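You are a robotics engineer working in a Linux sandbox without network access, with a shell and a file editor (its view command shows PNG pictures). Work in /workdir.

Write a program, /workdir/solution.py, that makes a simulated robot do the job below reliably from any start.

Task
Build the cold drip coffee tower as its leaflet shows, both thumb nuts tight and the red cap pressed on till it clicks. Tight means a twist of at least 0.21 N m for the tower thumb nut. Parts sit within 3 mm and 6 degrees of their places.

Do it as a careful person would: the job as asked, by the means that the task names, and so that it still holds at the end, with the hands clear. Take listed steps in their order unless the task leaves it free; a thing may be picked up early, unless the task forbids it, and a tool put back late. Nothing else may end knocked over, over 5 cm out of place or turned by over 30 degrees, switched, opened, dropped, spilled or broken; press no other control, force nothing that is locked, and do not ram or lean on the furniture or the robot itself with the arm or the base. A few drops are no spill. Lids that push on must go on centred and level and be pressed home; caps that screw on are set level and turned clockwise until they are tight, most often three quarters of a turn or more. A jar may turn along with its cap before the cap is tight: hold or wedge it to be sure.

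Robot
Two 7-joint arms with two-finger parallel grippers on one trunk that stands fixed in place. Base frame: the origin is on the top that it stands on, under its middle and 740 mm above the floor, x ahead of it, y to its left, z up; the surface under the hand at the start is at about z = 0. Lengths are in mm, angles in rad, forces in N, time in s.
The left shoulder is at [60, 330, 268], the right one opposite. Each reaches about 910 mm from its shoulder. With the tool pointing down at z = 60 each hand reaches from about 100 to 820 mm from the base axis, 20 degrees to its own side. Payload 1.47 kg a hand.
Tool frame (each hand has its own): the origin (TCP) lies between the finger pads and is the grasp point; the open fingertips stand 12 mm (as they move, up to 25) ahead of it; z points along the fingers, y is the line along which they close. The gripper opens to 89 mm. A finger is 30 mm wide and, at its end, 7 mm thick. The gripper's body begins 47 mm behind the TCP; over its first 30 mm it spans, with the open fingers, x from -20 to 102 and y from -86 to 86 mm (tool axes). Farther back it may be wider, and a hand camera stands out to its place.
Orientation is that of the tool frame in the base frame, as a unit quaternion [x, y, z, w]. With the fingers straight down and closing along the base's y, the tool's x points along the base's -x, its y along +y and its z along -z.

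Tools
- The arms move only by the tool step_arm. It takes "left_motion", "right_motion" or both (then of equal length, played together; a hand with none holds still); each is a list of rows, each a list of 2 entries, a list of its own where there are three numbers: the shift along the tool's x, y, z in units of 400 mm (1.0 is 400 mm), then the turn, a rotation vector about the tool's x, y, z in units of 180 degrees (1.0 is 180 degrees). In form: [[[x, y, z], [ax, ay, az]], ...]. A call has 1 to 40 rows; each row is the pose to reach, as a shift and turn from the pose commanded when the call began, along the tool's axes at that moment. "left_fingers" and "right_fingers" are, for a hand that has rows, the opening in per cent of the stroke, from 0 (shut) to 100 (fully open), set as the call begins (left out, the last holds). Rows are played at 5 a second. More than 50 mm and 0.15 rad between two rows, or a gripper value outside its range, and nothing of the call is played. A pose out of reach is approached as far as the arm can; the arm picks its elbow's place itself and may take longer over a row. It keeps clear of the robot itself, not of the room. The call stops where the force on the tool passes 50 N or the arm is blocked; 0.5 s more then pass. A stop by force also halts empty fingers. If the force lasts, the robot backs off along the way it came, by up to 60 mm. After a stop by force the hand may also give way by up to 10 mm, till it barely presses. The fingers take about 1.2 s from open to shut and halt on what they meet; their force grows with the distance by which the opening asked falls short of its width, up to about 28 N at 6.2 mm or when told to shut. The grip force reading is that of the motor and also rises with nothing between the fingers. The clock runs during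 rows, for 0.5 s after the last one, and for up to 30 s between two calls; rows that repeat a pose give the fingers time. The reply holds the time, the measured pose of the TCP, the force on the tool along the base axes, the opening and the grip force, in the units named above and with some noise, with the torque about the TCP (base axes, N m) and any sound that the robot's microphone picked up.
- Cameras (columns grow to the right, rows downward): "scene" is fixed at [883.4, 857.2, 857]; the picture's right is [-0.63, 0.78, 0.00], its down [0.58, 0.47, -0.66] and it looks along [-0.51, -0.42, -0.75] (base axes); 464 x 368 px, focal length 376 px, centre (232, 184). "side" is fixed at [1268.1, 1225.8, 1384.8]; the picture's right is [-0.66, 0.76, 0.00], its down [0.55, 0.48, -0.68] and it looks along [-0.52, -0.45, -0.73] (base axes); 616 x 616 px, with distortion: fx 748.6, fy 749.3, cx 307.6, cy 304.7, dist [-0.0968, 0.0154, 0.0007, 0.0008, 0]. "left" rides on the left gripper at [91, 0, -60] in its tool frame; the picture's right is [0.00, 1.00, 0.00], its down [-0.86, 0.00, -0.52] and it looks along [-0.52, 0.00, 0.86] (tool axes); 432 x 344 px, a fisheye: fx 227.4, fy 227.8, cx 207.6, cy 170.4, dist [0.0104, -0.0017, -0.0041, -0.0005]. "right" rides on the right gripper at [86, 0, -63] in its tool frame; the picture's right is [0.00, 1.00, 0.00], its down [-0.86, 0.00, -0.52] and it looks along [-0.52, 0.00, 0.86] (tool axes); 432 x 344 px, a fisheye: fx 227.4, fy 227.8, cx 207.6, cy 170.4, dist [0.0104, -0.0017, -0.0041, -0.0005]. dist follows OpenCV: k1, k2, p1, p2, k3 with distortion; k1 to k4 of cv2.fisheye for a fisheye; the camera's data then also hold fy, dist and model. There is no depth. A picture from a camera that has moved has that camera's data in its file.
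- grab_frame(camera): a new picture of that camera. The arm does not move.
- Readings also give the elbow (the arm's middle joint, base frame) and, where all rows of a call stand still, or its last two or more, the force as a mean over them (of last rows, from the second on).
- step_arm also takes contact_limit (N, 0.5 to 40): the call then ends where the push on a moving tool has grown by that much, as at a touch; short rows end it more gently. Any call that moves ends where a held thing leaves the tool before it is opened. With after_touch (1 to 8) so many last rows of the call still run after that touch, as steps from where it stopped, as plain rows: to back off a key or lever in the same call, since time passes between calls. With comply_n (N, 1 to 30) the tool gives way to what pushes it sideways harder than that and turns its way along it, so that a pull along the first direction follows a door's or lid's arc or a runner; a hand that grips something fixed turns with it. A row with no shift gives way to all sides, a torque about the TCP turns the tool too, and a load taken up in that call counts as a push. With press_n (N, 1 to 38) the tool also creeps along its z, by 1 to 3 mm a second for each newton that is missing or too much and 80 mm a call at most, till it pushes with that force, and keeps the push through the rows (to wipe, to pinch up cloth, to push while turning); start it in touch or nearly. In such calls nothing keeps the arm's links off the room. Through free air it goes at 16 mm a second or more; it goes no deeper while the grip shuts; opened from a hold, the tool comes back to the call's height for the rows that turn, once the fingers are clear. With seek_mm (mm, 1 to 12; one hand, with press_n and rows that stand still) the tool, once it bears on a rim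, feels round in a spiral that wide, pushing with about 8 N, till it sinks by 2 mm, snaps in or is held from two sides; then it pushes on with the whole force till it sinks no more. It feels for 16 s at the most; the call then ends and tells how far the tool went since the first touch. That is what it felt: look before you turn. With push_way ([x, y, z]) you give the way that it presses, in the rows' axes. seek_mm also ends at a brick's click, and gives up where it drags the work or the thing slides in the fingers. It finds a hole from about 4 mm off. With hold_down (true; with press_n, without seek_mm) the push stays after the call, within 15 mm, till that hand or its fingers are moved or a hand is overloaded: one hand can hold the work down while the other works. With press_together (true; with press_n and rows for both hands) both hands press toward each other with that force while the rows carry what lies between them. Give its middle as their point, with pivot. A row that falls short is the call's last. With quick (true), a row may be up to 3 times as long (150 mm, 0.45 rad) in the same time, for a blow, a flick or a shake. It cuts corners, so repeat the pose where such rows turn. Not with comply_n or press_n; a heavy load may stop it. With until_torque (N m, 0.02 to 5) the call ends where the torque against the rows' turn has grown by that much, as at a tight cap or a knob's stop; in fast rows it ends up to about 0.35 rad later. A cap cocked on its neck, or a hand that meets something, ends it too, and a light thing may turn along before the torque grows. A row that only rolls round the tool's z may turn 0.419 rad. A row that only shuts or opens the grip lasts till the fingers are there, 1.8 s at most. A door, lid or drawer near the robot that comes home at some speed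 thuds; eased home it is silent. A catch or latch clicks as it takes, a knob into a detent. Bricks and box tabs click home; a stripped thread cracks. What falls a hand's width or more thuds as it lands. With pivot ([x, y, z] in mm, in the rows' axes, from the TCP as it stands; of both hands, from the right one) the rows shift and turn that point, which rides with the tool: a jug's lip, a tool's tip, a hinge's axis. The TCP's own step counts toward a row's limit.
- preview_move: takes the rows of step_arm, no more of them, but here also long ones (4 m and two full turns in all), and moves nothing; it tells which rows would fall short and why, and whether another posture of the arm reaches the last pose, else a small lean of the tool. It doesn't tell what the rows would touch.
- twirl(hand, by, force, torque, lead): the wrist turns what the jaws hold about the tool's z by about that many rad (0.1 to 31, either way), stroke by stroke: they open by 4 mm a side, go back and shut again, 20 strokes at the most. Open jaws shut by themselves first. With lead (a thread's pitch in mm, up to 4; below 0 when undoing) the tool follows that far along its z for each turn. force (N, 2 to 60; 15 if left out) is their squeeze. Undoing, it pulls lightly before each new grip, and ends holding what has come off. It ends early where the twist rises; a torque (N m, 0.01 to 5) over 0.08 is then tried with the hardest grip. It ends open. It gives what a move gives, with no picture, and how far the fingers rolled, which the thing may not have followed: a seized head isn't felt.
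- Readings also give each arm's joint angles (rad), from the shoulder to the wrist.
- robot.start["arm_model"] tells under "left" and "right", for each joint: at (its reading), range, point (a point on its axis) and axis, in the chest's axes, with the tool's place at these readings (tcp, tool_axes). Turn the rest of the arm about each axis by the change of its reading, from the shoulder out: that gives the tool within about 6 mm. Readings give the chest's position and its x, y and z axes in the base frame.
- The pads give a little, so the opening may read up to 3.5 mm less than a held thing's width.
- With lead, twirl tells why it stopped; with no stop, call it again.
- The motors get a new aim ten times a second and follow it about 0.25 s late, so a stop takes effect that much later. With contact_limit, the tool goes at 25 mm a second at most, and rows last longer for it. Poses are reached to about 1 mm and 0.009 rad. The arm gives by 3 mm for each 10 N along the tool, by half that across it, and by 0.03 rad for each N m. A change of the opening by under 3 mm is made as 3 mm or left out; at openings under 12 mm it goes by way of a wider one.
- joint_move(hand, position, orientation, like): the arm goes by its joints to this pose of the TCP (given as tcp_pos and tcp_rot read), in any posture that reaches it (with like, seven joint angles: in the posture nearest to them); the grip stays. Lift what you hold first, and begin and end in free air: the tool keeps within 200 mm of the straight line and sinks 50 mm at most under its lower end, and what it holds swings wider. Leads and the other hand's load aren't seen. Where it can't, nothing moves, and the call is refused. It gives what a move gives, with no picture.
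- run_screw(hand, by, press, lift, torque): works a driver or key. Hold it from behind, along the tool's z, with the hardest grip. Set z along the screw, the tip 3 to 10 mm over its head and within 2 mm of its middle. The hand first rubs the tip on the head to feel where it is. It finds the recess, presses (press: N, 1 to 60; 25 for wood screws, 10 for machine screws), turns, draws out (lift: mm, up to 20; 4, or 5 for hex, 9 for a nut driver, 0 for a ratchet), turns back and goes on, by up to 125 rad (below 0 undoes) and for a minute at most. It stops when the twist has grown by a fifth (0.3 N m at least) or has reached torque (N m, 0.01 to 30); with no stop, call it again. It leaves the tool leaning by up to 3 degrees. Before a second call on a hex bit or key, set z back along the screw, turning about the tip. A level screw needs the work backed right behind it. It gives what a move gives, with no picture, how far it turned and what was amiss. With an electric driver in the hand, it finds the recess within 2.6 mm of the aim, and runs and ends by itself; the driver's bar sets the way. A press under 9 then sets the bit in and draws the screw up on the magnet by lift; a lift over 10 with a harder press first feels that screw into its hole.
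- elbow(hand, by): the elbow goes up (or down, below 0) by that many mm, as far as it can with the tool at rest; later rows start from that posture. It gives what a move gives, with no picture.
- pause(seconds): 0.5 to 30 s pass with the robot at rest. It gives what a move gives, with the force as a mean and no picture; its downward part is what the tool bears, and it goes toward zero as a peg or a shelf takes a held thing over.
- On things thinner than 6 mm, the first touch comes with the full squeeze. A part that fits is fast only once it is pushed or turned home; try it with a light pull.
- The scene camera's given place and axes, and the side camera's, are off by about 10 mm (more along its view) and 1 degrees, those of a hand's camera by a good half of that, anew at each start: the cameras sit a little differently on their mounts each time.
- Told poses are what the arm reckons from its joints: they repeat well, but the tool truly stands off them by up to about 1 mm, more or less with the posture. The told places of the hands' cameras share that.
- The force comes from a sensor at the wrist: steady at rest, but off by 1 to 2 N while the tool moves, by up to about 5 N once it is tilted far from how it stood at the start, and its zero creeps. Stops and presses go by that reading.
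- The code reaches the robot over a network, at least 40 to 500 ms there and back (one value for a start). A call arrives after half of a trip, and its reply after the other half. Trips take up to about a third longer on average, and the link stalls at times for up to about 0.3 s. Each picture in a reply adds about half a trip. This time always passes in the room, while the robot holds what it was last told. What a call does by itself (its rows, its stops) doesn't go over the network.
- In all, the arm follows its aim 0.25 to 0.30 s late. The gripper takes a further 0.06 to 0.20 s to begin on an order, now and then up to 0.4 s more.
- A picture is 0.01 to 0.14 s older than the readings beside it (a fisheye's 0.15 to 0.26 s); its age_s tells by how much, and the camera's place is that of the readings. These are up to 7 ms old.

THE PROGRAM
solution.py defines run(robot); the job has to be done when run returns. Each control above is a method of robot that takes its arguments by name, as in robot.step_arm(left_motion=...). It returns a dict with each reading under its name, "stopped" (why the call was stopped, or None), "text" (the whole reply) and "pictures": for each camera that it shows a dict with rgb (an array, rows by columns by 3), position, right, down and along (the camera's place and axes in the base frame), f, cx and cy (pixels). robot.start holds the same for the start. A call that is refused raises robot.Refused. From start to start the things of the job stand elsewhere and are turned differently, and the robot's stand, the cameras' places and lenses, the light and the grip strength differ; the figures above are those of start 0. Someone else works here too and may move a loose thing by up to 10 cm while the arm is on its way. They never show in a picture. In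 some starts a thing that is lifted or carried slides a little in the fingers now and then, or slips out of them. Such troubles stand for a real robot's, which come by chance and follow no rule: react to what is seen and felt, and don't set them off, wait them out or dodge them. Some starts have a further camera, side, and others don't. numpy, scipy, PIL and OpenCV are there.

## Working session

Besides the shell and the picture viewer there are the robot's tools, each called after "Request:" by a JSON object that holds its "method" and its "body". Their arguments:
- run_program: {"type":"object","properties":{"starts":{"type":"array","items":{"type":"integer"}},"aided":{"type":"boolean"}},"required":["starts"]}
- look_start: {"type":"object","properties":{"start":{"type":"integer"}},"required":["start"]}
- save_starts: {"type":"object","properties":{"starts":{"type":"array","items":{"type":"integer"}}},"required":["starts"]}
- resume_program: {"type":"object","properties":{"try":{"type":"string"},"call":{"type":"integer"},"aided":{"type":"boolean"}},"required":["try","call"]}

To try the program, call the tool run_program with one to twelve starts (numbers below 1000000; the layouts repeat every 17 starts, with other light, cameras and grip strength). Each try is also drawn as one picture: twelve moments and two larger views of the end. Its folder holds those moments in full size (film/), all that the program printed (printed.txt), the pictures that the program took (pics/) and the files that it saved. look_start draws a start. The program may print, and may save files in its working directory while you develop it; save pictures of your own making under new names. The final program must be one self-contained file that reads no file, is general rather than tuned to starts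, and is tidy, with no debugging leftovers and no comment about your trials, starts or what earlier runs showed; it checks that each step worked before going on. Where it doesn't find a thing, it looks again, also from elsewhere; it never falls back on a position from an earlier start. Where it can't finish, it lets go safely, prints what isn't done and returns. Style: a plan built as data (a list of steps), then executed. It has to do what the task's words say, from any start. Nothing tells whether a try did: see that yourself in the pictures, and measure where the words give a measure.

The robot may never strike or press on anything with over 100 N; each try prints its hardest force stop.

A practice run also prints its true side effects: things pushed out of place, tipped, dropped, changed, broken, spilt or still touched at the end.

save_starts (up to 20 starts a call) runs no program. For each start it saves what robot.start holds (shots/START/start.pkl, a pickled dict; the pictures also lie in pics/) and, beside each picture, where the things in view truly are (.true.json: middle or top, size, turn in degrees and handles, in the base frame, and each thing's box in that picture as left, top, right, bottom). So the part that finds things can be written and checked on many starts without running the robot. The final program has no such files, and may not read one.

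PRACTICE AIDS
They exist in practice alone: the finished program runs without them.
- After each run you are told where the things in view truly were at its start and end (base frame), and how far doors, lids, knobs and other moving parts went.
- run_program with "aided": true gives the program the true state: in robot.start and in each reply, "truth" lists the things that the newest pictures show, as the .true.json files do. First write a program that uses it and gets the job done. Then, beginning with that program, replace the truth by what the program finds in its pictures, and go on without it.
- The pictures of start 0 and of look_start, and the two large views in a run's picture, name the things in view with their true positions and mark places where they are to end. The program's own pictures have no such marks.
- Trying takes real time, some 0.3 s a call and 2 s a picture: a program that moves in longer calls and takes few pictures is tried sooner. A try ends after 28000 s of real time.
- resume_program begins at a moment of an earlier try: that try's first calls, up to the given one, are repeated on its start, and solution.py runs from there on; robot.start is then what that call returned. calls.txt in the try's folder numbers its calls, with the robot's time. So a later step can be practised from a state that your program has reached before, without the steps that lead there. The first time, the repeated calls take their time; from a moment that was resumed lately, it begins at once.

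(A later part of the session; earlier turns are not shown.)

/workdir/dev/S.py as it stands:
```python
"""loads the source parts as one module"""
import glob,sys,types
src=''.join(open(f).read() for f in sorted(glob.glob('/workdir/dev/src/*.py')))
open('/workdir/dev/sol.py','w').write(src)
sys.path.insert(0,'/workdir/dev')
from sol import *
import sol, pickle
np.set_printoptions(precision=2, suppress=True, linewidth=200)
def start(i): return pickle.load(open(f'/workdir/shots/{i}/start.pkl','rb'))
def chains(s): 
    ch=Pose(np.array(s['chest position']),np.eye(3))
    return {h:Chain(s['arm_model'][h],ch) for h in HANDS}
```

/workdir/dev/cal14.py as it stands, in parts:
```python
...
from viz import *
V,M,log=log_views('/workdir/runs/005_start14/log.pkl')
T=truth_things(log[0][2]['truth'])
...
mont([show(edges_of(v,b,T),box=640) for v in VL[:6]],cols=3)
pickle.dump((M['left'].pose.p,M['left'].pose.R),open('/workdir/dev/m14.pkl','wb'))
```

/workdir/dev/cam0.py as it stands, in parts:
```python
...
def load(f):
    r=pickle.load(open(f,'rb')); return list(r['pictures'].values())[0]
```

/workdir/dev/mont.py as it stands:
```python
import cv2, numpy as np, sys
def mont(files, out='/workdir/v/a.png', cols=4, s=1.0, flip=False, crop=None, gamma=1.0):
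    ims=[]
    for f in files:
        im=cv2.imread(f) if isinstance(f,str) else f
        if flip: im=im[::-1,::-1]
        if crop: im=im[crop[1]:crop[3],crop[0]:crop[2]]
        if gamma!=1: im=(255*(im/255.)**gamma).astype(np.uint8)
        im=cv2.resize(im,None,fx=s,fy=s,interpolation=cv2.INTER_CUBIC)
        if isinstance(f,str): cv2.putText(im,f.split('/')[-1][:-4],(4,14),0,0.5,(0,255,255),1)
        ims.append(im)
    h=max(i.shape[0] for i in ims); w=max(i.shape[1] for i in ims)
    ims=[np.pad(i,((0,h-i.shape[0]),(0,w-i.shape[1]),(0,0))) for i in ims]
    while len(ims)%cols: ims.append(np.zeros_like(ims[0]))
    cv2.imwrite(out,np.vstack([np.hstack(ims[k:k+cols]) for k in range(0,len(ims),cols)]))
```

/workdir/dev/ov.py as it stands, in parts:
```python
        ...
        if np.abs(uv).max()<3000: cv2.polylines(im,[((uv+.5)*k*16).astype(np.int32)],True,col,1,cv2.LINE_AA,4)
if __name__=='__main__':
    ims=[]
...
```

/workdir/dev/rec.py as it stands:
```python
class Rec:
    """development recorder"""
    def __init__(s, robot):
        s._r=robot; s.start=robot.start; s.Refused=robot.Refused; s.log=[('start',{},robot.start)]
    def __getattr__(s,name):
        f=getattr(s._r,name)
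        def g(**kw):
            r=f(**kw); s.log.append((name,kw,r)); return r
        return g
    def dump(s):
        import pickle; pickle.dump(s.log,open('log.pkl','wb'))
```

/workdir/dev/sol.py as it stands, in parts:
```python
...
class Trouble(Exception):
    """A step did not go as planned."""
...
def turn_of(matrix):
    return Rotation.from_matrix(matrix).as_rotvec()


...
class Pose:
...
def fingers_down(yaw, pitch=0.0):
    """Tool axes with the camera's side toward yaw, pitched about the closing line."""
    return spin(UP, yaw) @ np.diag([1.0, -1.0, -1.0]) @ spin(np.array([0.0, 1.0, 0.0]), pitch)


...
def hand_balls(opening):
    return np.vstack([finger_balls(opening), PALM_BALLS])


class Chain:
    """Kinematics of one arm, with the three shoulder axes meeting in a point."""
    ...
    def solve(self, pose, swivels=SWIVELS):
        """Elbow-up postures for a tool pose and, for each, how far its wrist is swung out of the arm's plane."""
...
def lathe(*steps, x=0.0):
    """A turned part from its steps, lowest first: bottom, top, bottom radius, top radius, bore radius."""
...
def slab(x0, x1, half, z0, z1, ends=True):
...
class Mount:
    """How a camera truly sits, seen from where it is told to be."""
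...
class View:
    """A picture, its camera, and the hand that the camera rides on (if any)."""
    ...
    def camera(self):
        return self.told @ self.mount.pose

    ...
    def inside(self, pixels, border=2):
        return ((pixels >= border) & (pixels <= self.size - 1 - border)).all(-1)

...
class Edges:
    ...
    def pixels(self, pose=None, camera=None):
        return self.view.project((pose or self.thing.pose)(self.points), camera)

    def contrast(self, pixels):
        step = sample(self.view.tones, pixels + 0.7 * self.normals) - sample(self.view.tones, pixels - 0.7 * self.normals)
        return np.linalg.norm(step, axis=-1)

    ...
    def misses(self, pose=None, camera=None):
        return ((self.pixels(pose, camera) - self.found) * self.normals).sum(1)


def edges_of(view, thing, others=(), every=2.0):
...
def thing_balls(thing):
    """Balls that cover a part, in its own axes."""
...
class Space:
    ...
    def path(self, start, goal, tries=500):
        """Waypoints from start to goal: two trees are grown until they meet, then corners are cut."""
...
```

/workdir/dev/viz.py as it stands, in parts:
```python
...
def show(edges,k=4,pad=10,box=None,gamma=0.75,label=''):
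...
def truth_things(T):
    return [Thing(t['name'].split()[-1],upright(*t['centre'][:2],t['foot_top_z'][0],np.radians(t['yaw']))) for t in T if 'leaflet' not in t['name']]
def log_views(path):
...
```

```bash
cd /workdir/dev; cat > src/50_arm.py <<'E'
# ---------------------------------------------------------------- the arms

class Link:
    """The robot's controls and its latest readings."""

    def __init__(self, robot):
        self.robot, self.reading = robot, robot.start

    def call(self, control, **arguments):
        try:
            reply = getattr(self.robot, control)(**arguments)
        except self.robot.Refused as refusal:
            raise Trouble(f"{control} was refused: {refusal}") from refusal
        if "left_tcp_pos" in reply:
            self.reading = reply
        return reply


class Arm:
    def __init__(self, link, side):
        start = link.robot.start
        chest = Pose(np.array(start["chest position"], float))
        self.link, self.side, self.mount = link, side, Mount()
        self.chain = Chain(start["arm_model"][side], chest)
        self.load, self.hold = None, None

    def read(self, name):
        return np.array(self.link.reading[f"{self.side}_{name}"], float)

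    @property
    def q(self):
        return self.read("joint angles")

    @property
    def tool(self):
        return Pose(self.read("tcp_pos"), Rotation.from_quat(self.read("tcp_rot")).as_matrix())

    @property
    def opening(self):
        return float(self.read("opening"))

    def hand(self, opening=None):
        """Balls of the hand and of what it holds, in tool axes."""
        balls = hand_balls(self.opening if opening is None else opening)
        if self.load is None:
            return balls
        held = thing_balls(self.load)
        return np.vstack([balls, np.column_stack([self.hold(held[:, :3]), held[:, 3]])])

    def glide(self, goal, opening=None, step=40.0, rest=0, **options):
        """Moves the tool along a straight line; tells why it stopped short, or None."""
        tool = self.tool
        shift, swing = tool.R.T @ (goal.p - tool.p), turn_of(tool.R.T @ goal.R)
        count = int(np.clip(max(np.linalg.norm(shift) / step, np.linalg.norm(swing) / 0.14), 0, 39 - rest)) + 1
        shares = [*np.arange(1, count + 1) / count, *[1] * rest]
        options[f"{self.side}_motion"] = [[list(s * shift / 400), list(s * swing / np.pi)] for s in shares]
        if opening is not None:
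            options[f"{self.side}_fingers"] = float(np.clip(100 * opening / WIDEST, 0, 100))
        stopped = self.link.call("step_arm", **options)["stopped"]
        if self.load:
            self.load.pose = self.tool @ self.hold
        return stopped

    def move(self, goal, **options):
        """A glide that is to meet nothing."""
        stopped = self.glide(goal, **options)
        if stopped or np.linalg.norm(self.tool.p - goal.p) > 6:
            raise Trouble(f"the {self.side} hand did not get where it was sent: {stopped}")

    def fingers(self, opening):
        self.glide(self.tool, opening, rest=2 + int(abs(opening - self.opening) / 14))

    def swing(self, way):
        """Follows waypoints of joint angles, in legs short enough to keep to the straight line between them."""
        for a, b in zip(way, way[1:]):
            legs = int(np.abs(b - a) @ JOINT_COST / 1.2) + 1
            for q in np.linspace(a, b, legs + 1)[1:]:
                pose = self.chain.pose(q)
                reply = self.link.call("joint_move", hand=self.side, position=list(pose.p), like=list(q),
                                       orientation=list(Rotation.from_matrix(pose.R).as_quat()))
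                if self.load:
                    self.load.pose = self.tool @ self.hold
                if reply["stopped"] or np.abs(self.q - q) @ JOINT_COST > 0.35:
                    raise Trouble(f"the {self.side} arm left its path: {reply['stopped']}")

    def look(self):
        picture = self.link.call("grab_frame", camera=self.side)["pictures"][self.side]
        return View(picture, self.side, self.tool, self.opening, self.mount)


E
cat > probe_jm.py <<'E'
def run(robot):
    robot=Rec(robot)
    try: go(robot)
    finally: robot.dump()
def go(robot):
    np.set_printoptions(precision=3, suppress=True, linewidth=200)
    link=Link(robot); L=Arm(link,'left'); R=Arm(link,'right')
    for a in (L,R): a.move(Pose(np.array([*a.tool.p[:2],420.]),a.tool.R))
    def jm(a,q):
        pose=a.chain.pose(q); t0=link.reading['time_s']; q0=a.q
        r=link.call("joint_move", hand=a.side, position=list(pose.p), like=list(q),orientation=list(Rotation.from_matrix(pose.R).as_quat()))
        print('dq',q-q0,'err',a.q-q,'perr',a.tool.p-pose.p,'dt',round(r['time_s']-t0,2),r['stopped']); print('   ',r['text'].split('\n')[0:1],r['text'].split('\n')[-1:])
        r=link.call('pause',seconds=0.5); print('   after',a.q-q,a.tool.p-pose.p)
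    def best(a,pose,sw=0.):
        q,s=a.chain.solve(pose,np.array([sw])); return q[np.argmin(np.abs(q-a.q)@JOINT_COST)]
    jm(R,best(R,Pose(np.array([400,-380,420.]),fingers_down(np.pi/2))))
    R.look()
    jm(R,best(R,Pose(np.array([400,-380,420.]),fingers_down(0.6)))); R.look()
    jm(R,best(R,Pose(np.array([400,-380,420.]),fingers_down(-0.6)))); R.look()
    for yaw in (np.pi,2,1,0.3,-0.3,-1.2,-2.2):
        jm(L,best(L,Pose(np.array([450,330,420.]),fingers_down(yaw)))); L.look()
    for sw in (0.3,-0.3,0.6,0):
        jm(L,best(L,Pose(np.array([450,330,420.]),fingers_down(-2.2)),sw))
    jm(L,best(L,Pose(np.array([450,0,400.]),fingers_down(-2.2)),0)); L.look()
    jm(L,best(L,Pose(np.array([300,700,400.]),fingers_down(-1)),0)); L.look()
    print(link.reading['text'])
E
cat > mk.py <<'E'
"""solution.py = src parts + dev additions"""
import sys,glob
src=''.join(open(f).read() for f in sorted(glob.glob('/workdir/dev/src/*.py')))
for f in sys.argv[1:]: src+='\n\n'+open('/workdir/dev/'+f).read()
open('/workdir/solution.py','w').write(src)
compile(src,'s','exec')
E
python mk.py rec.py probe_jm.py
```

```text
(no output)
```

Request:
{"method": "run_program", "body": {"starts": [13], "aided": true}}

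```text
start 13: the program crashed; ended at 14 s after 11 calls; force stops 0; side effects: none; picture: runs/006_start13/film.png
truly, at the start (base frame, mm): drip tower base middle [406.0, 297.0, 106.0], turned -90.0 degrees; amber carafe middle [394.0, -118.0, 33.0], turned 157.0 degrees; tower shelf middle [195.0, 49.0, 6.0], turned -116.0 degrees; white filter cup middle [476.0, 131.0, 27.0], turned 8.0 degrees; stemmed sieve middle [340.0, -36.0, 32.0], turned 46.0 degrees; black drip spreader middle [466.0, -5.0, 8.0], turned -61.0 degrees; brass post sleeve middle [288.0, 254.0, 33.0], turned 56.0 degrees; brass post sleeve middle [404.0, 558.0, 33.0], turned 24.0 degrees; tower shelf middle [285.0, 672.0, 6.0], turned -112.0 degrees; clear water jar middle [222.0, 339.0, 34.0], turned -114.0 degrees; drip valve middle [506.0, 464.0, 44.0], turned -89.0 degrees; wooden jar lid middle [289.0, 496.0, 8.0], turned -56.0 degrees; tower thumb nut middle [506.0, 283.0, 8.0], turned -123.0 degrees; tower thumb nut middle [466.0, 613.0, 8.0], turned 132.0 degrees; red valve cap middle [441.0, 691.0, 8.0], turned -74.0 degrees
truly, at the end (base frame, mm): drip tower base middle [406.0, 297.0, 106.0], turned -90.0 degrees; amber carafe middle [394.0, -118.0, 33.0], turned 157.0 degrees; tower shelf middle [195.0, 49.0, 6.0], turned -116.0 degrees; white filter cup middle [476.0, 131.0, 27.0], turned 8.0 degrees; stemmed sieve middle [340.0, -36.0, 32.0], turned 46.0 degrees; black drip spreader middle [466.0, -5.0, 8.0], turned -61.0 degrees; brass post sleeve middle [288.0, 254.0, 33.0], turned 56.0 degrees; brass post sleeve middle [404.0, 558.0, 33.0], turned 24.0 degrees; tower shelf middle [285.0, 672.0, 6.0], turned -112.0 degrees; clear water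 jar middle [222.0, 339.0, 34.0], turned -114.0 degrees; drip valve middle [506.0, 464.0, 44.0], turned -89.0 degrees; wooden jar lid middle [289.0, 496.0, 8.0], turned -56.0 degrees; tower thumb nut middle [506.0, 283.0, 8.0], turned -123.0 degrees; tower thumb nut middle [466.0, 613.0, 8.0], turned 132.0 degrees; red valve cap middle [441.0, 691.0, 8.0], turned -74.0 degrees
dq [-0.913 -0.542 -0.101  0.563  0.012 -0.022  0.561] err [ 0.007  0.002 -0.003 -0.003 -0.     0.003  0.003] perr [0.2   0.696 0.199] dt 2.7 None
    ['time_s: 5.0'] ['chest axes: [[1.0, 0.0, 0.0], [0.0, 1.0, 0.0], [0.0, 0.0, 1.0]]']
   after [ 0.007  0.002 -0.003 -0.003 -0.     0.003  0.003] [0.2   0.596 0.099]
dq [-0.007 -0.002  0.004  0.003  0.    -0.003  0.967] err [ 0.002  0.001 -0.001 -0.001 -0.     0.003  0.003] perr [-0.2   -0.004 -0.201] dt 3.0 None
    ['time_s: 9.1'] ['chest axes: [[1.0, 0.0, 0.0], [0.0, 1.0, 0.0], [0.0, 0.0, 1.0]]']
   after [ 0.002  0.001 -0.001 -0.001 -0.     0.003  0.003] [-0.2   -0.004 -0.201]
dq [-0.002 -0.001  0.001  0.001  0.    -0.003  1.197] err [-0.001  0.001 -0.001 -0.001  0.002  0.003  0.001] perr [-0.1   -0.104 -0.501] dt 2.4 None
    ['time_s: 12.6'] ['chest axes: [[1.0, 0.0, 0.0], [0.0, 1.0, 0.0], [0.0, 0.0, 1.0]]']
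   after [-0.001  0.001 -0.001 -0.001  0.002  0.003 -0.001] [-0.2   -0.104 -0.401]
Traceback (most recent call last):
  File "solution.py", line 783, in run
    try: go(robot)
         ~~^^^^^^^
  File "solution.py", line 801, in go
    jm(L,best(L,Pose(np.array([450,330,420.]),fingers_down(yaw)))); L.look()
         ~~~~^^^^^^^^^^^^^^^^^^^^^^^^^^^^^^^^^^^^^^^^^^^^^^^^^^^^
  File "solution.py", line 795, in best
    q,s=a.chain.solve(pose,np.array([sw])); return q[np.argmin(np.abs(q-a.q)@JOINT_COST)]
                                                     ~~~~~~~~~^^^^^^^^^^^^^^^^^^^^^^^^^^
ValueError: attempt to get argmin of an empty sequence
```

```bash
cd /workdir/dev; cat > shp.py <<'E'
import sys; sys.path.insert(0,'/workdir/dev')
from viz import *
V,M,log=log_views('/workdir/runs/005_start14/log.pkl')
M['left'].pose=Pose(*pickle.load(open('/workdir/dev/m14.pkl','rb')))
VL=[v for v in V if v.hand=='left']
kinds=['carafe','shelf','cup','sieve','spreader','sleeve','jar','valve','lid','nut','cap']
def views(kind):
    k=6+5*kinds.index(kind); return VL[k:k+4]
def panel(kind,box=440,plain=True,gamma=0.7):
    vs=views(kind); T=truth_things(vs[1].truth)
    t=min((t for t in T if t.kind==kind),key=lambda t:np.linalg.norm(t.pose.p[:2]-vs[3].tool.p[:2]))
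    E=fit([(v,t) for v in vs[:3]],{t:np.array([2,2,0,0,0,0.03*(kind=='shelf')])},T)
    print(kind,t.pose.p,[round(float(np.median(np.abs(e.misses()))),2) for e in E])
    out=[]
    for v in vs:
        e=edges_of(v,t,T,every=4)
        if len(e.points)<3: out.append(np.zeros((10,10,3),np.uint8)); continue
        out.append(show(e,box=box,gamma=gamma))
    return out
if __name__=='__main__':
    ims=[]
    for k in sys.argv[1:]: ims+=panel(k,gamma=0.45 if k=='spreader' else 0.75)
    mont(ims,cols=4)
E
python shp.py cup spreader carafe
```

```text
cup [409.98  97.11   0.  ] [1.05, 1.0, 0.77]
spreader [ 349.53 -139.74    0.  ] [0.86, 0.74, 0.65]
carafe [478.76 337.84   0.  ] [0.96, 0.74, 0.62]
```

View /workdir/v/a.png

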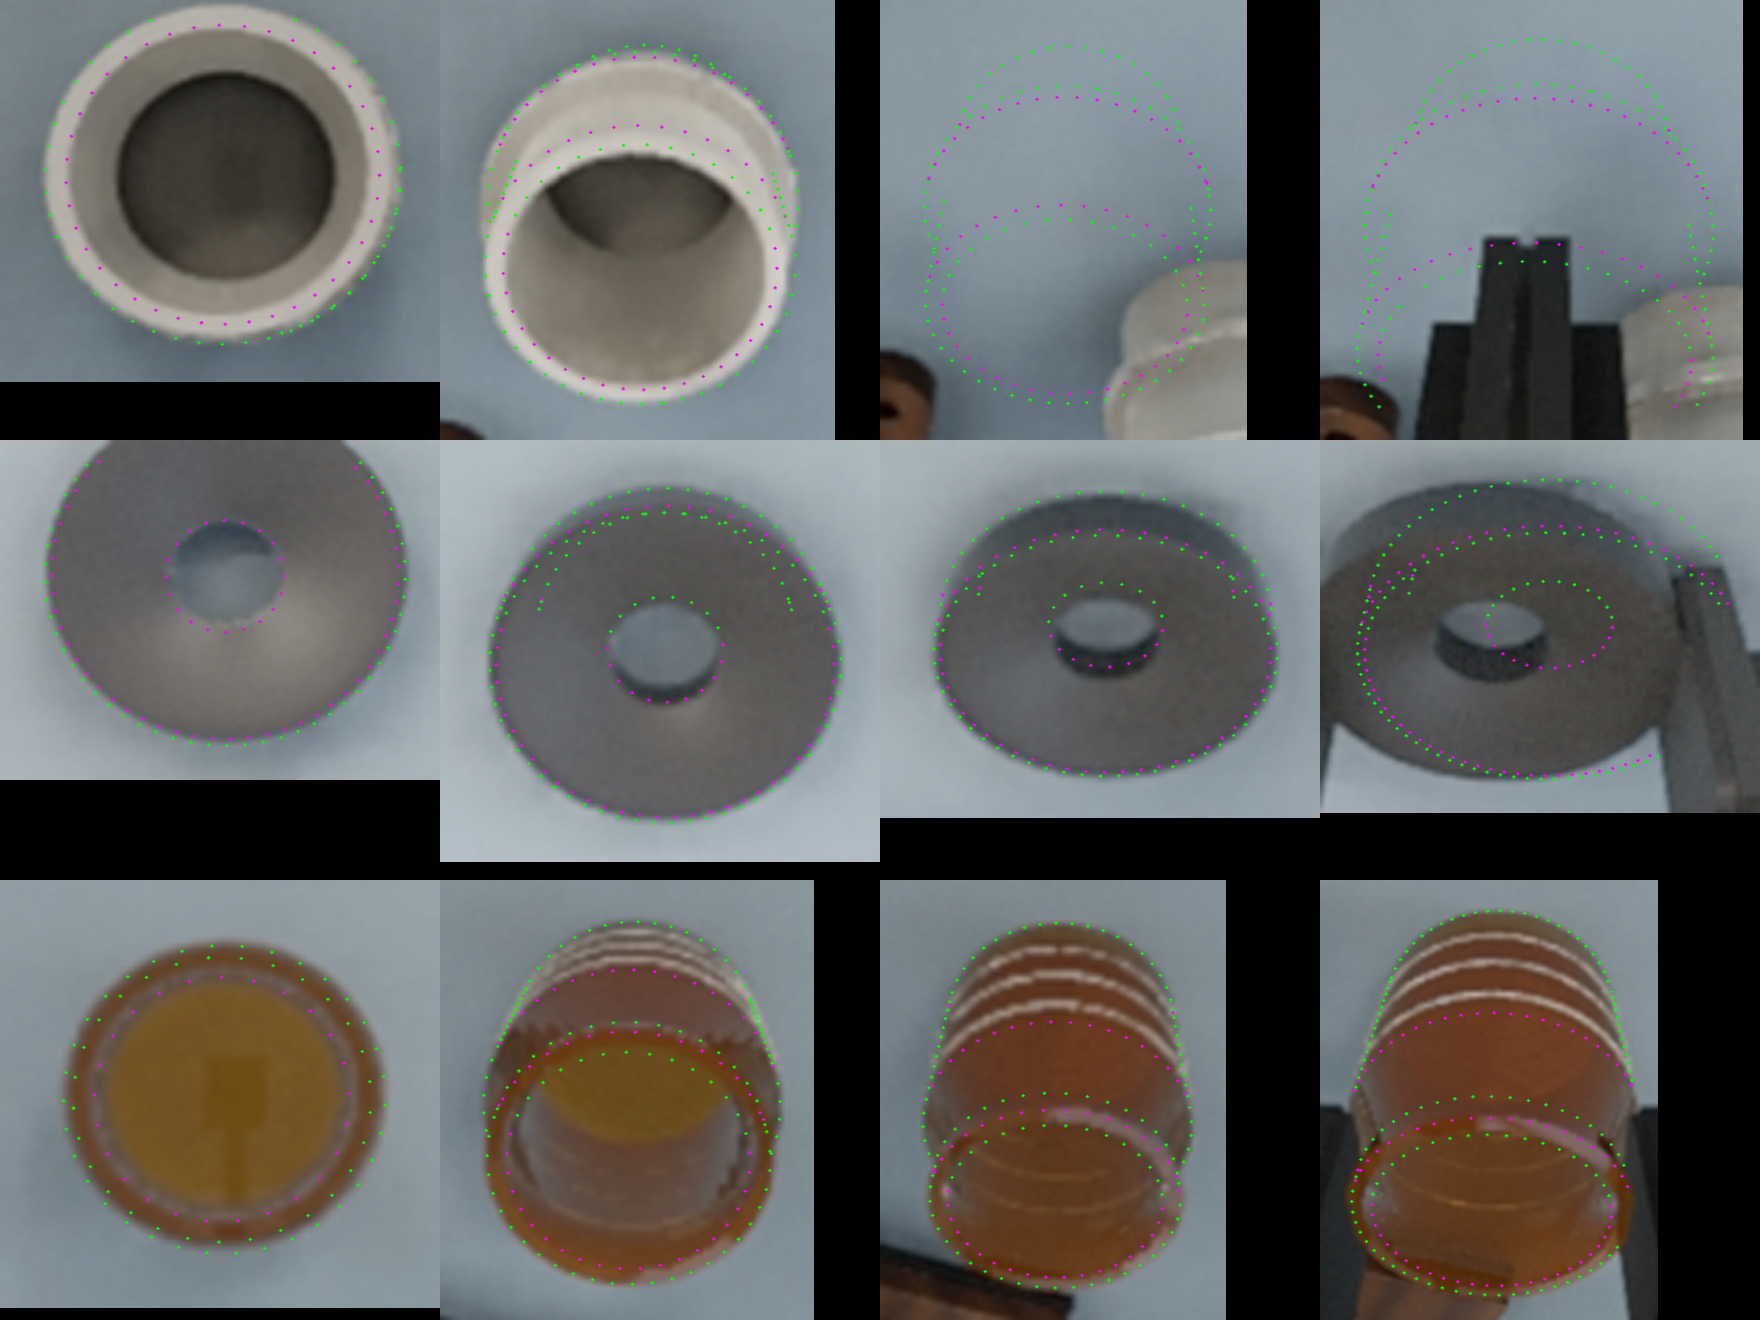

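```bash
cd /workdir/dev; cat > t1.py <<'E'
from shp import *
ims=[]
for kind in ('cup','spreader'):
    c=[]
    for v in VL:
        T=truth_things(v.truth)
        for t in T:
            if t.kind!=kind: continue
            d=v.camera.p-t.pose.p; el=np.degrees(np.arctan2(d[2],np.hypot(*d[:2])))
            e=edges_of(v,t,T)
            if len(e.points)>30 and v.inside(e.pixels(),12).all(): c.append((np.linalg.norm(d)*(0.3+np.sin(np.radians(el)))**2,el,v,e))
    c.sort(key=lambda x:x[0])
    for s,el,v,e in c[:8]:
        P=e.pixels(); lo=np.maximum(P.min(0)-10,0).astype(int); hi=np.minimum(P.max(0)+10,v.size).astype(int); k=min(440/(hi-lo))
        im=cv2.resize((255*(v.rgb[lo[1]:hi[1],lo[0]:hi[0],::-1]/255)**(0.45 if kind=='spreader' else 1)).astype(np.uint8),None,fx=k,fy=k,interpolation=cv2.INTER_CUBIC)[::-1,::-1].copy()
        cv2.putText(im,f'{v.k} el{el:.0f}',(3,14),0,0.5,(0,255,255)); ims.append(im)
mont(ims,cols=4)
E
python t1.py
```

```text
(no output)
```

View /workdir/v/a.png

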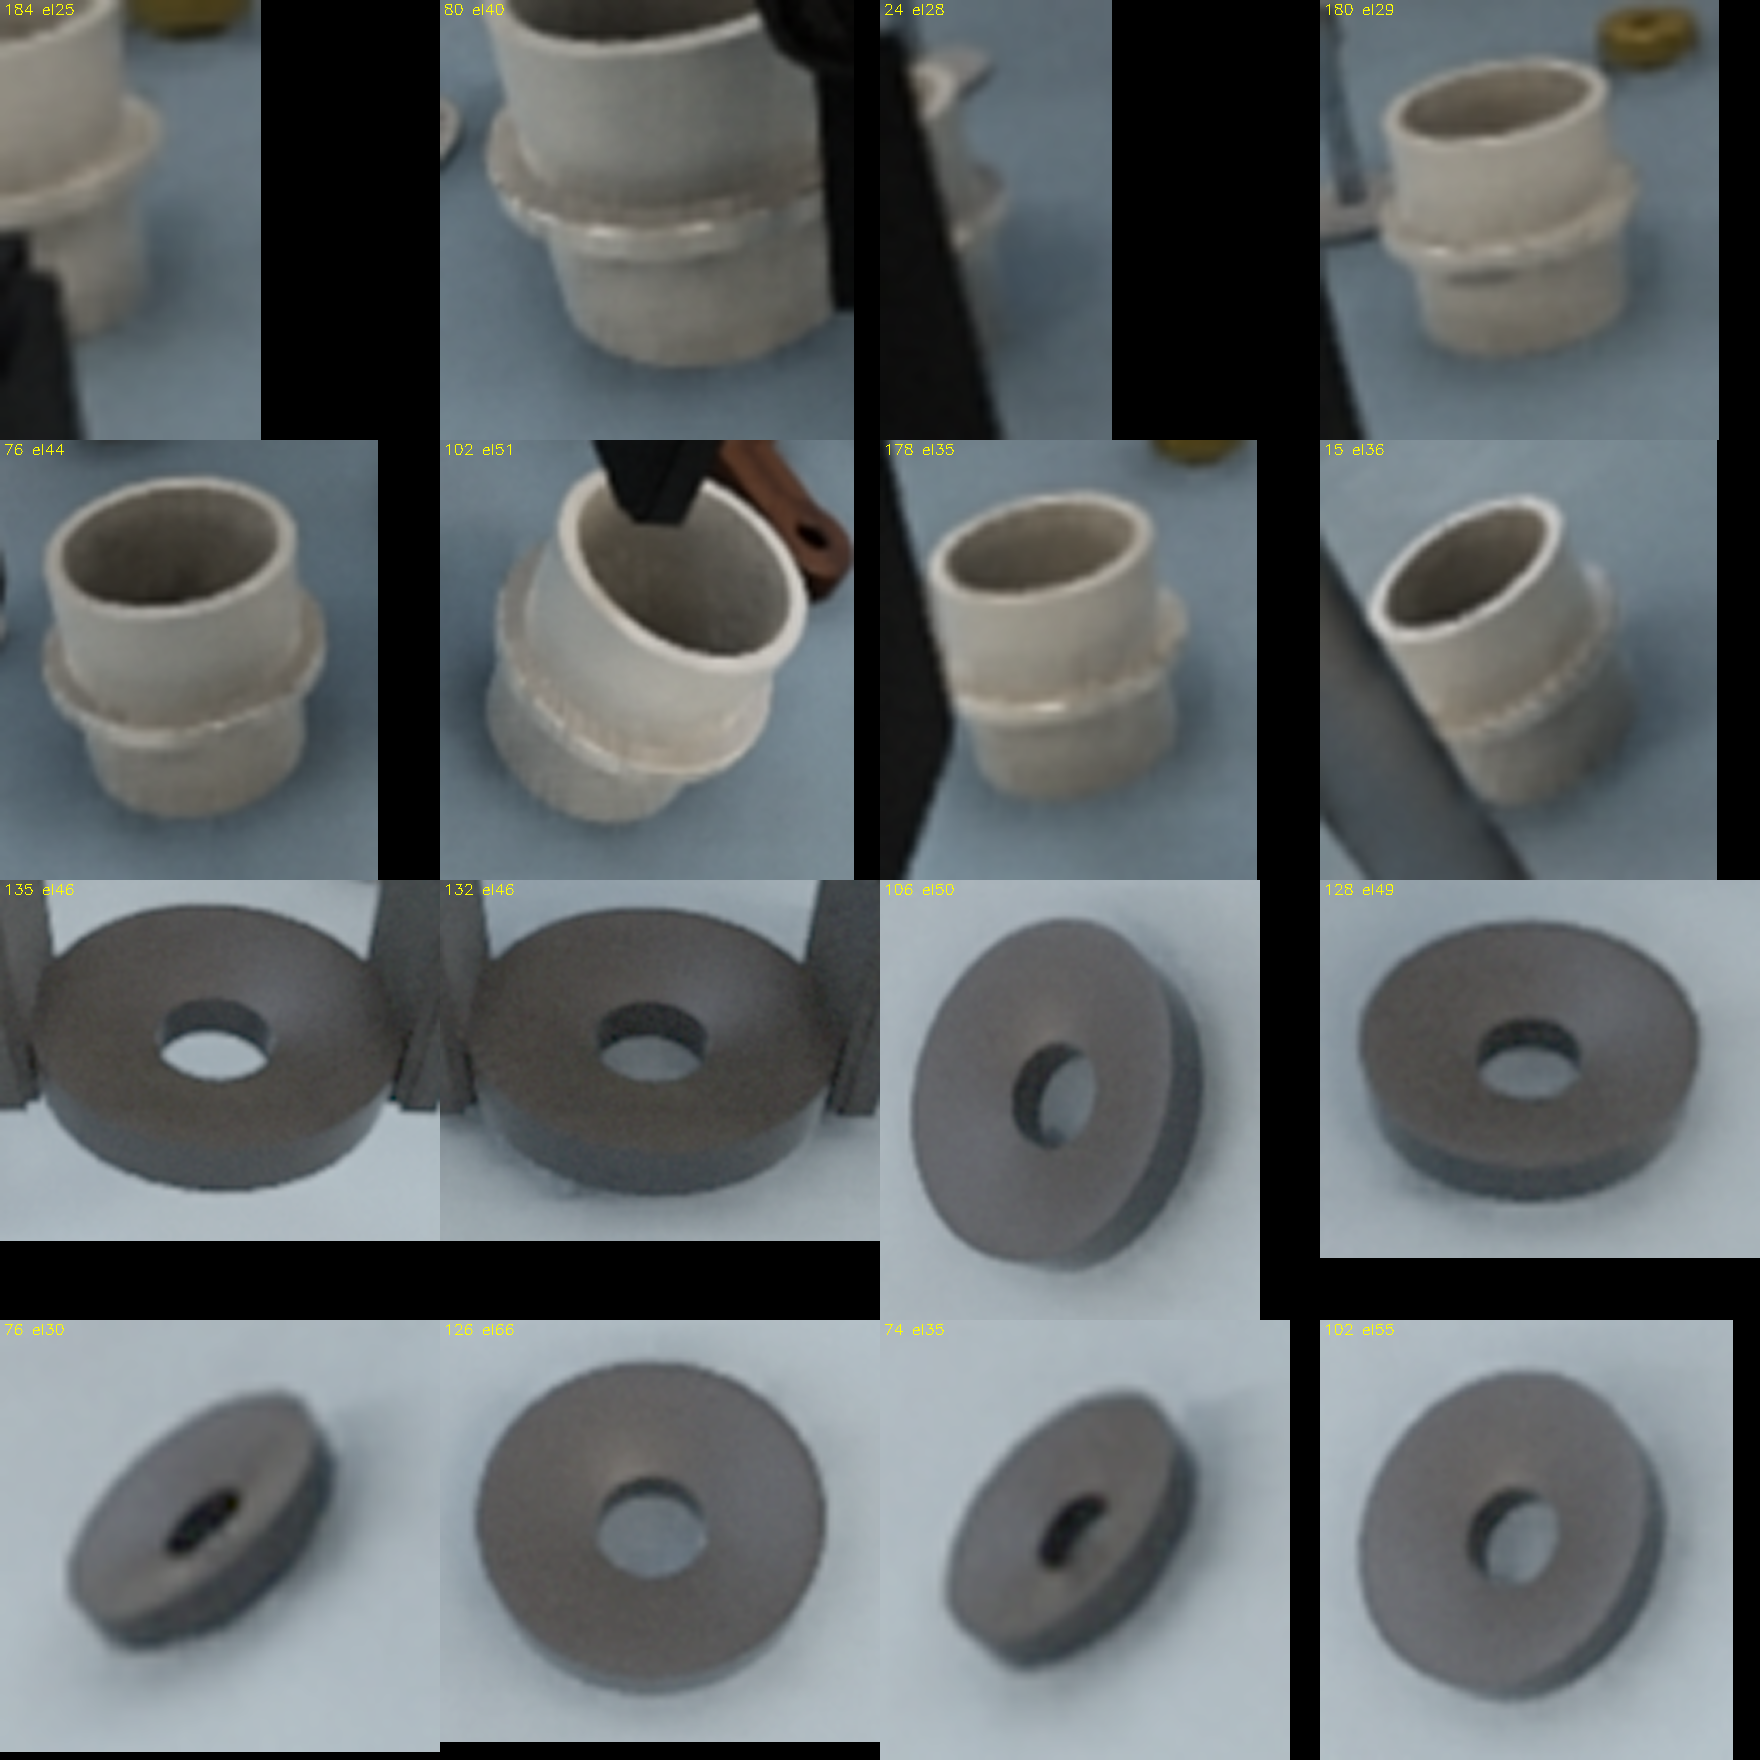

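```bash
cd /workdir/dev; cat > shpfit.py <<'E'
from shp import *
def pfit(kind,make,p,VT,rounds=4,free=None):
    p=dict(p)
    def score(p):
        sol.SHAPES[kind]=make(**p); s=0
        for v,t,T in VT:
            e=edges_of(v,t,T,every=1.5); c=e.contrast(e.pixels()); c=c/(c+0.15)
            s+=sum(c[e.numbers==n].mean()*w for n,w in W[id(v)].items() if (e.numbers==n).any())
        return s
    for r in range(rounds):
        sol.SHAPES[kind]=make(**p); W={}
        for v,t,T in VT:
            fit([(v,t)],{t:np.array([1,1,.15,0,0,0.01*(kind in('shelf','base'))])},T,spans=(3,2,1.5))
            e=edges_of(v,t,T,every=1.5); W[id(v)]={n:(e.numbers==n).sum() for n in set(e.numbers)}
        for k in (free or p):
            ds=np.array([-4,-3,-2,-1.5,-1,-.5,0,.5,1,1.5,2,3,4])*[1,.5,.25,.12][r]*(1 if k[0]=='z' else .5)
            sc=[score({**p,k:p[k]+d}) for d in ds]; p[k]+=ds[int(np.argmax(sc))]
        print(kind,{k:round(float(x),2) for k,x in p.items()},flush=True)
    sol.SHAPES[kind]=make(**p)
    return p
def near(kind,n=6,maxd=260):
    c=[]
    for v in VL:
        T=truth_things(v.truth)
        for t in T:
            if t.kind!=kind or t.pose.p[2]>1: continue
            e=edges_of(v,t,T); d=np.linalg.norm(v.camera.p-t.pose.p)
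            if len(e.points)>20 and d<maxd: c.append((-len(e.points),v.k,v,t,T))
    c.sort(key=lambda x:x[:2]); return [x[2:] for x in c[:n]]
MODELS={
'cup':(lambda r,rb,rc,z0,z1,zf:lathe((0,zf,r,r,0),(zf,z0,r,r,rb),(z0,z1,rc,rc,rb),(z1,54,r,r,rb)),dict(r=24,rb=21,rc=29,z0=24,z1=27,zf=4)),
'spreader':(lambda rp,zp,rh,zh,r:lathe((0,zp,rp,rp,rh),(zp,zh,r,r,rh),(zh,15,r,r,25.7)),dict(rp=20,zp=5,rh=8,zh=8,r=26)),
'carafe':(lambda r,z1,z2,rn,z3,rl,rb:lathe((0,z1,r,r,0),(z1,z2,r,rn,0),(z2,z3,rn,rn,0),(z3,66,rl,rl,rb)),dict(r=29,z1=44,z2=55,rn=22.5,z3=61,rl=24.5,rb=21)),
'sieve':(lambda r,z1,rs,z2,rk:lathe((0,z1,r,r,0),(z1,z2,rs,rs,0),(z2,64,rk,rk,0)),dict(r=20,z1=4,rs=4,z2=48,rk=6)),
'sleeve':(lambda r,z1,rt,rb:lathe((0,z1,r,r,rb),(z1,66-z1,rt,rt,rb),(66-z1,66,r,r,rb)),dict(r=11,z1=3,rt=8.5,rb=5)),
'nut':(lambda r0,z1,r,rb:lathe((0,z1,r0,r0,rb),(z1,15,r,r,rb)),dict(r0=8,z1=5,r=15,rb=4)),
'jar':(lambda r0,rs,zs,z1,r,rb:lathe((0,3,r0,r0,0),(3,zs,r0,r0,rs),(zs,z1,r0,r0,20),(z1,68,r,r,rb)),dict(r0=23,rs=15,zs=9,z1=16,r=29,rb=26)),
'valve':(lambda r,z1,z2,rs,z3,rt:lathe((0,z1,r,r,0),(z1,z2,r,rs,0),(z2,z3,rs,rs,0),(z3,88,rt,rt,0)),dict(r=14,z1=7,z2=17,rs=4,z3=80,rt=2.5)),
'lid':(lambda r0,z1,r,rb:lathe((0,z1,r0,r0,rb),(z1,16,r,r,rb)),dict(r0=24.5,z1=7,r=29,rb=5)),
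'cap':(lambda r,z:lathe((0,z,r,r,0)),dict(r=11,z=16)),
'shelf':(lambda r,rb,re,rh,h,z:lathe((0,z,r,r,rb))+lathe((0,z,re,re,rh),x=70)+lathe((0,z,re,re,rh),x=-70)+slab(34,60,h,0,z,False)+slab(-60,-34,h,0,z,False),dict(r=37,rb=26.5,re=14,rh=5,h=11,z=12)),
}
if __name__=='__main__':
    ims=[]
    for kind in sys.argv[2:]:
        VT=near(kind); pfit(kind,*MODELS[kind],VT)
        ims+=[show(edges_of(v,t,T,every=4),box=320,gamma=0.45 if kind=='spreader' else 0.75) for v,t,T in VT]
        while len(ims)%6: ims.append(np.zeros((9,9,3),np.uint8))
    mont(ims,cols=6,out=f'/workdir/v/{sys.argv[1]}.png')
E
export OMP_NUM_THREADS=1 OPENBLAS_NUM_THREADS=1
(python shpfit.py a cup spreader carafe jar lid > /tmp/a.txt 2>&1 &) ; sleep 1; python shpfit.py b sieve sleeve nut valve cap shelf; sleep 20; cat /tmp/a.txt
```

```text
/workdir/dev/sol.py:370: RuntimeWarning: invalid value encountered in scalar divide
  cosine = (r0 + (r1 - r0) / (z1 - z0) * off[2]) / max(np.hypot(*off[:2]), 1e-6)
Traceback (most recent call last):
  File "/workdir/dev/shpfit.py", line 46, in <module>
    VT=near(kind); pfit(kind,*MODELS[kind],VT)
                   ~~~~^^^^^^^^^^^^^^^^^^^^^^^
  File "/workdir/dev/shpfit.py", line 17, in pfit
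    sc=[score({**p,k:p[k]+d}) for d in ds]; p[k]+=ds[int(np.argmax(sc))]
        ~~~~~^^^^^^^^^^^^^^^^
  File "/workdir/dev/shpfit.py", line 7, in score
    e=edges_of(v,t,T,every=1.5); c=e.contrast(e.pixels()); c=c/(c+0.15)
  File "/workdir/dev/sol.py", line 500, in edges_of
    points, along, numbers, outline = edge_points(thing.shape, eye, every * np.linalg.norm(eye) / view.lens["f"])
                                      ~~~~~~~~~~~^^^^^^^^^^^^^^^^^^^^^^^^^^^^^^^^^^^^^^^^^^^^^^^^^^^^^^^^^^^^^^^^
  File "/workdir/dev/sol.py", line 373, in edge_points
    points, along = stretch([x, 0, z0] + r0 * radial, [x, 0, z1] + r1 * radial)
                    ~~~~~~~^^^^^^^^^^^^^^^^^^^^^^^^^^^^^^^^^^^^^^^^^^^^^^^^^^^^
  File "/workdir/dev/sol.py", line 360, in stretch
    count = max(1, int(np.linalg.norm(b - a) / spacing))
                   ~~~^^^^^^^^^^^^^^^^^^^^^^^^^^^^^^^^^
ValueError: cannot convert float NaN to integer/workdir/dev/sol.py:370: RuntimeWarning: invalid value encountered in scalar divide
  cosine = (r0 + (r1 - r0) / (z1 - z0) * off[2]) / max(np.hypot(*off[:2]), 1e-6)
Traceback (most recent call last):
  File "/workdir/dev/shpfit.py", line 46, in <module>
    VT=near(kind); pfit(kind,*MODELS[kind],VT)
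                   ~~~~^^^^^^^^^^^^^^^^^^^^^^^
  File "/workdir/dev/shpfit.py", line 17, in pfit
    sc=[score({**p,k:p[k]+d}) for d in ds]; p[k]+=ds[int(np.argmax(sc))]
        ~~~~~^^^^^^^^^^^^^^^^
  File "/workdir/dev/shpfit.py", line 7, in score
    e=edges_of(v,t,T,every=1.5); c=e.contrast(e.pixels()); c=c/(c+0.15)
  File "/workdir/dev/sol.py", line 500, in edges_of
    points, along, numbers, outline = edge_points(thing.shape, eye, every * np.linalg.norm(eye) / view.lens["f"])
                                      ~~~~~~~~~~~^^^^^^^^^^^^^^^^^^^^^^^^^^^^^^^^^^^^^^^^^^^^^^^^^^^^^^^^^^^^^^^^
  File "/workdir/dev/sol.py", line 373, in edge_points
    points, along = stretch([x, 0, z0] + r0 * radial, [x, 0, z1] + r1 * radial)
                    ~~~~~~~^^^^^^^^^^^^^^^^^^^^^^^^^^^^^^^^^^^^^^^^^^^^^^^^^^^^
  File "/workdir/dev/sol.py", line 360, in stretch
    count = max(1, int(np.linalg.norm(b - a) / spacing))
                   ~~~^^^^^^^^^^^^^^^^^^^^^^^^^^^^^^^^^
ValueError: cannot convert float NaN to integer
```

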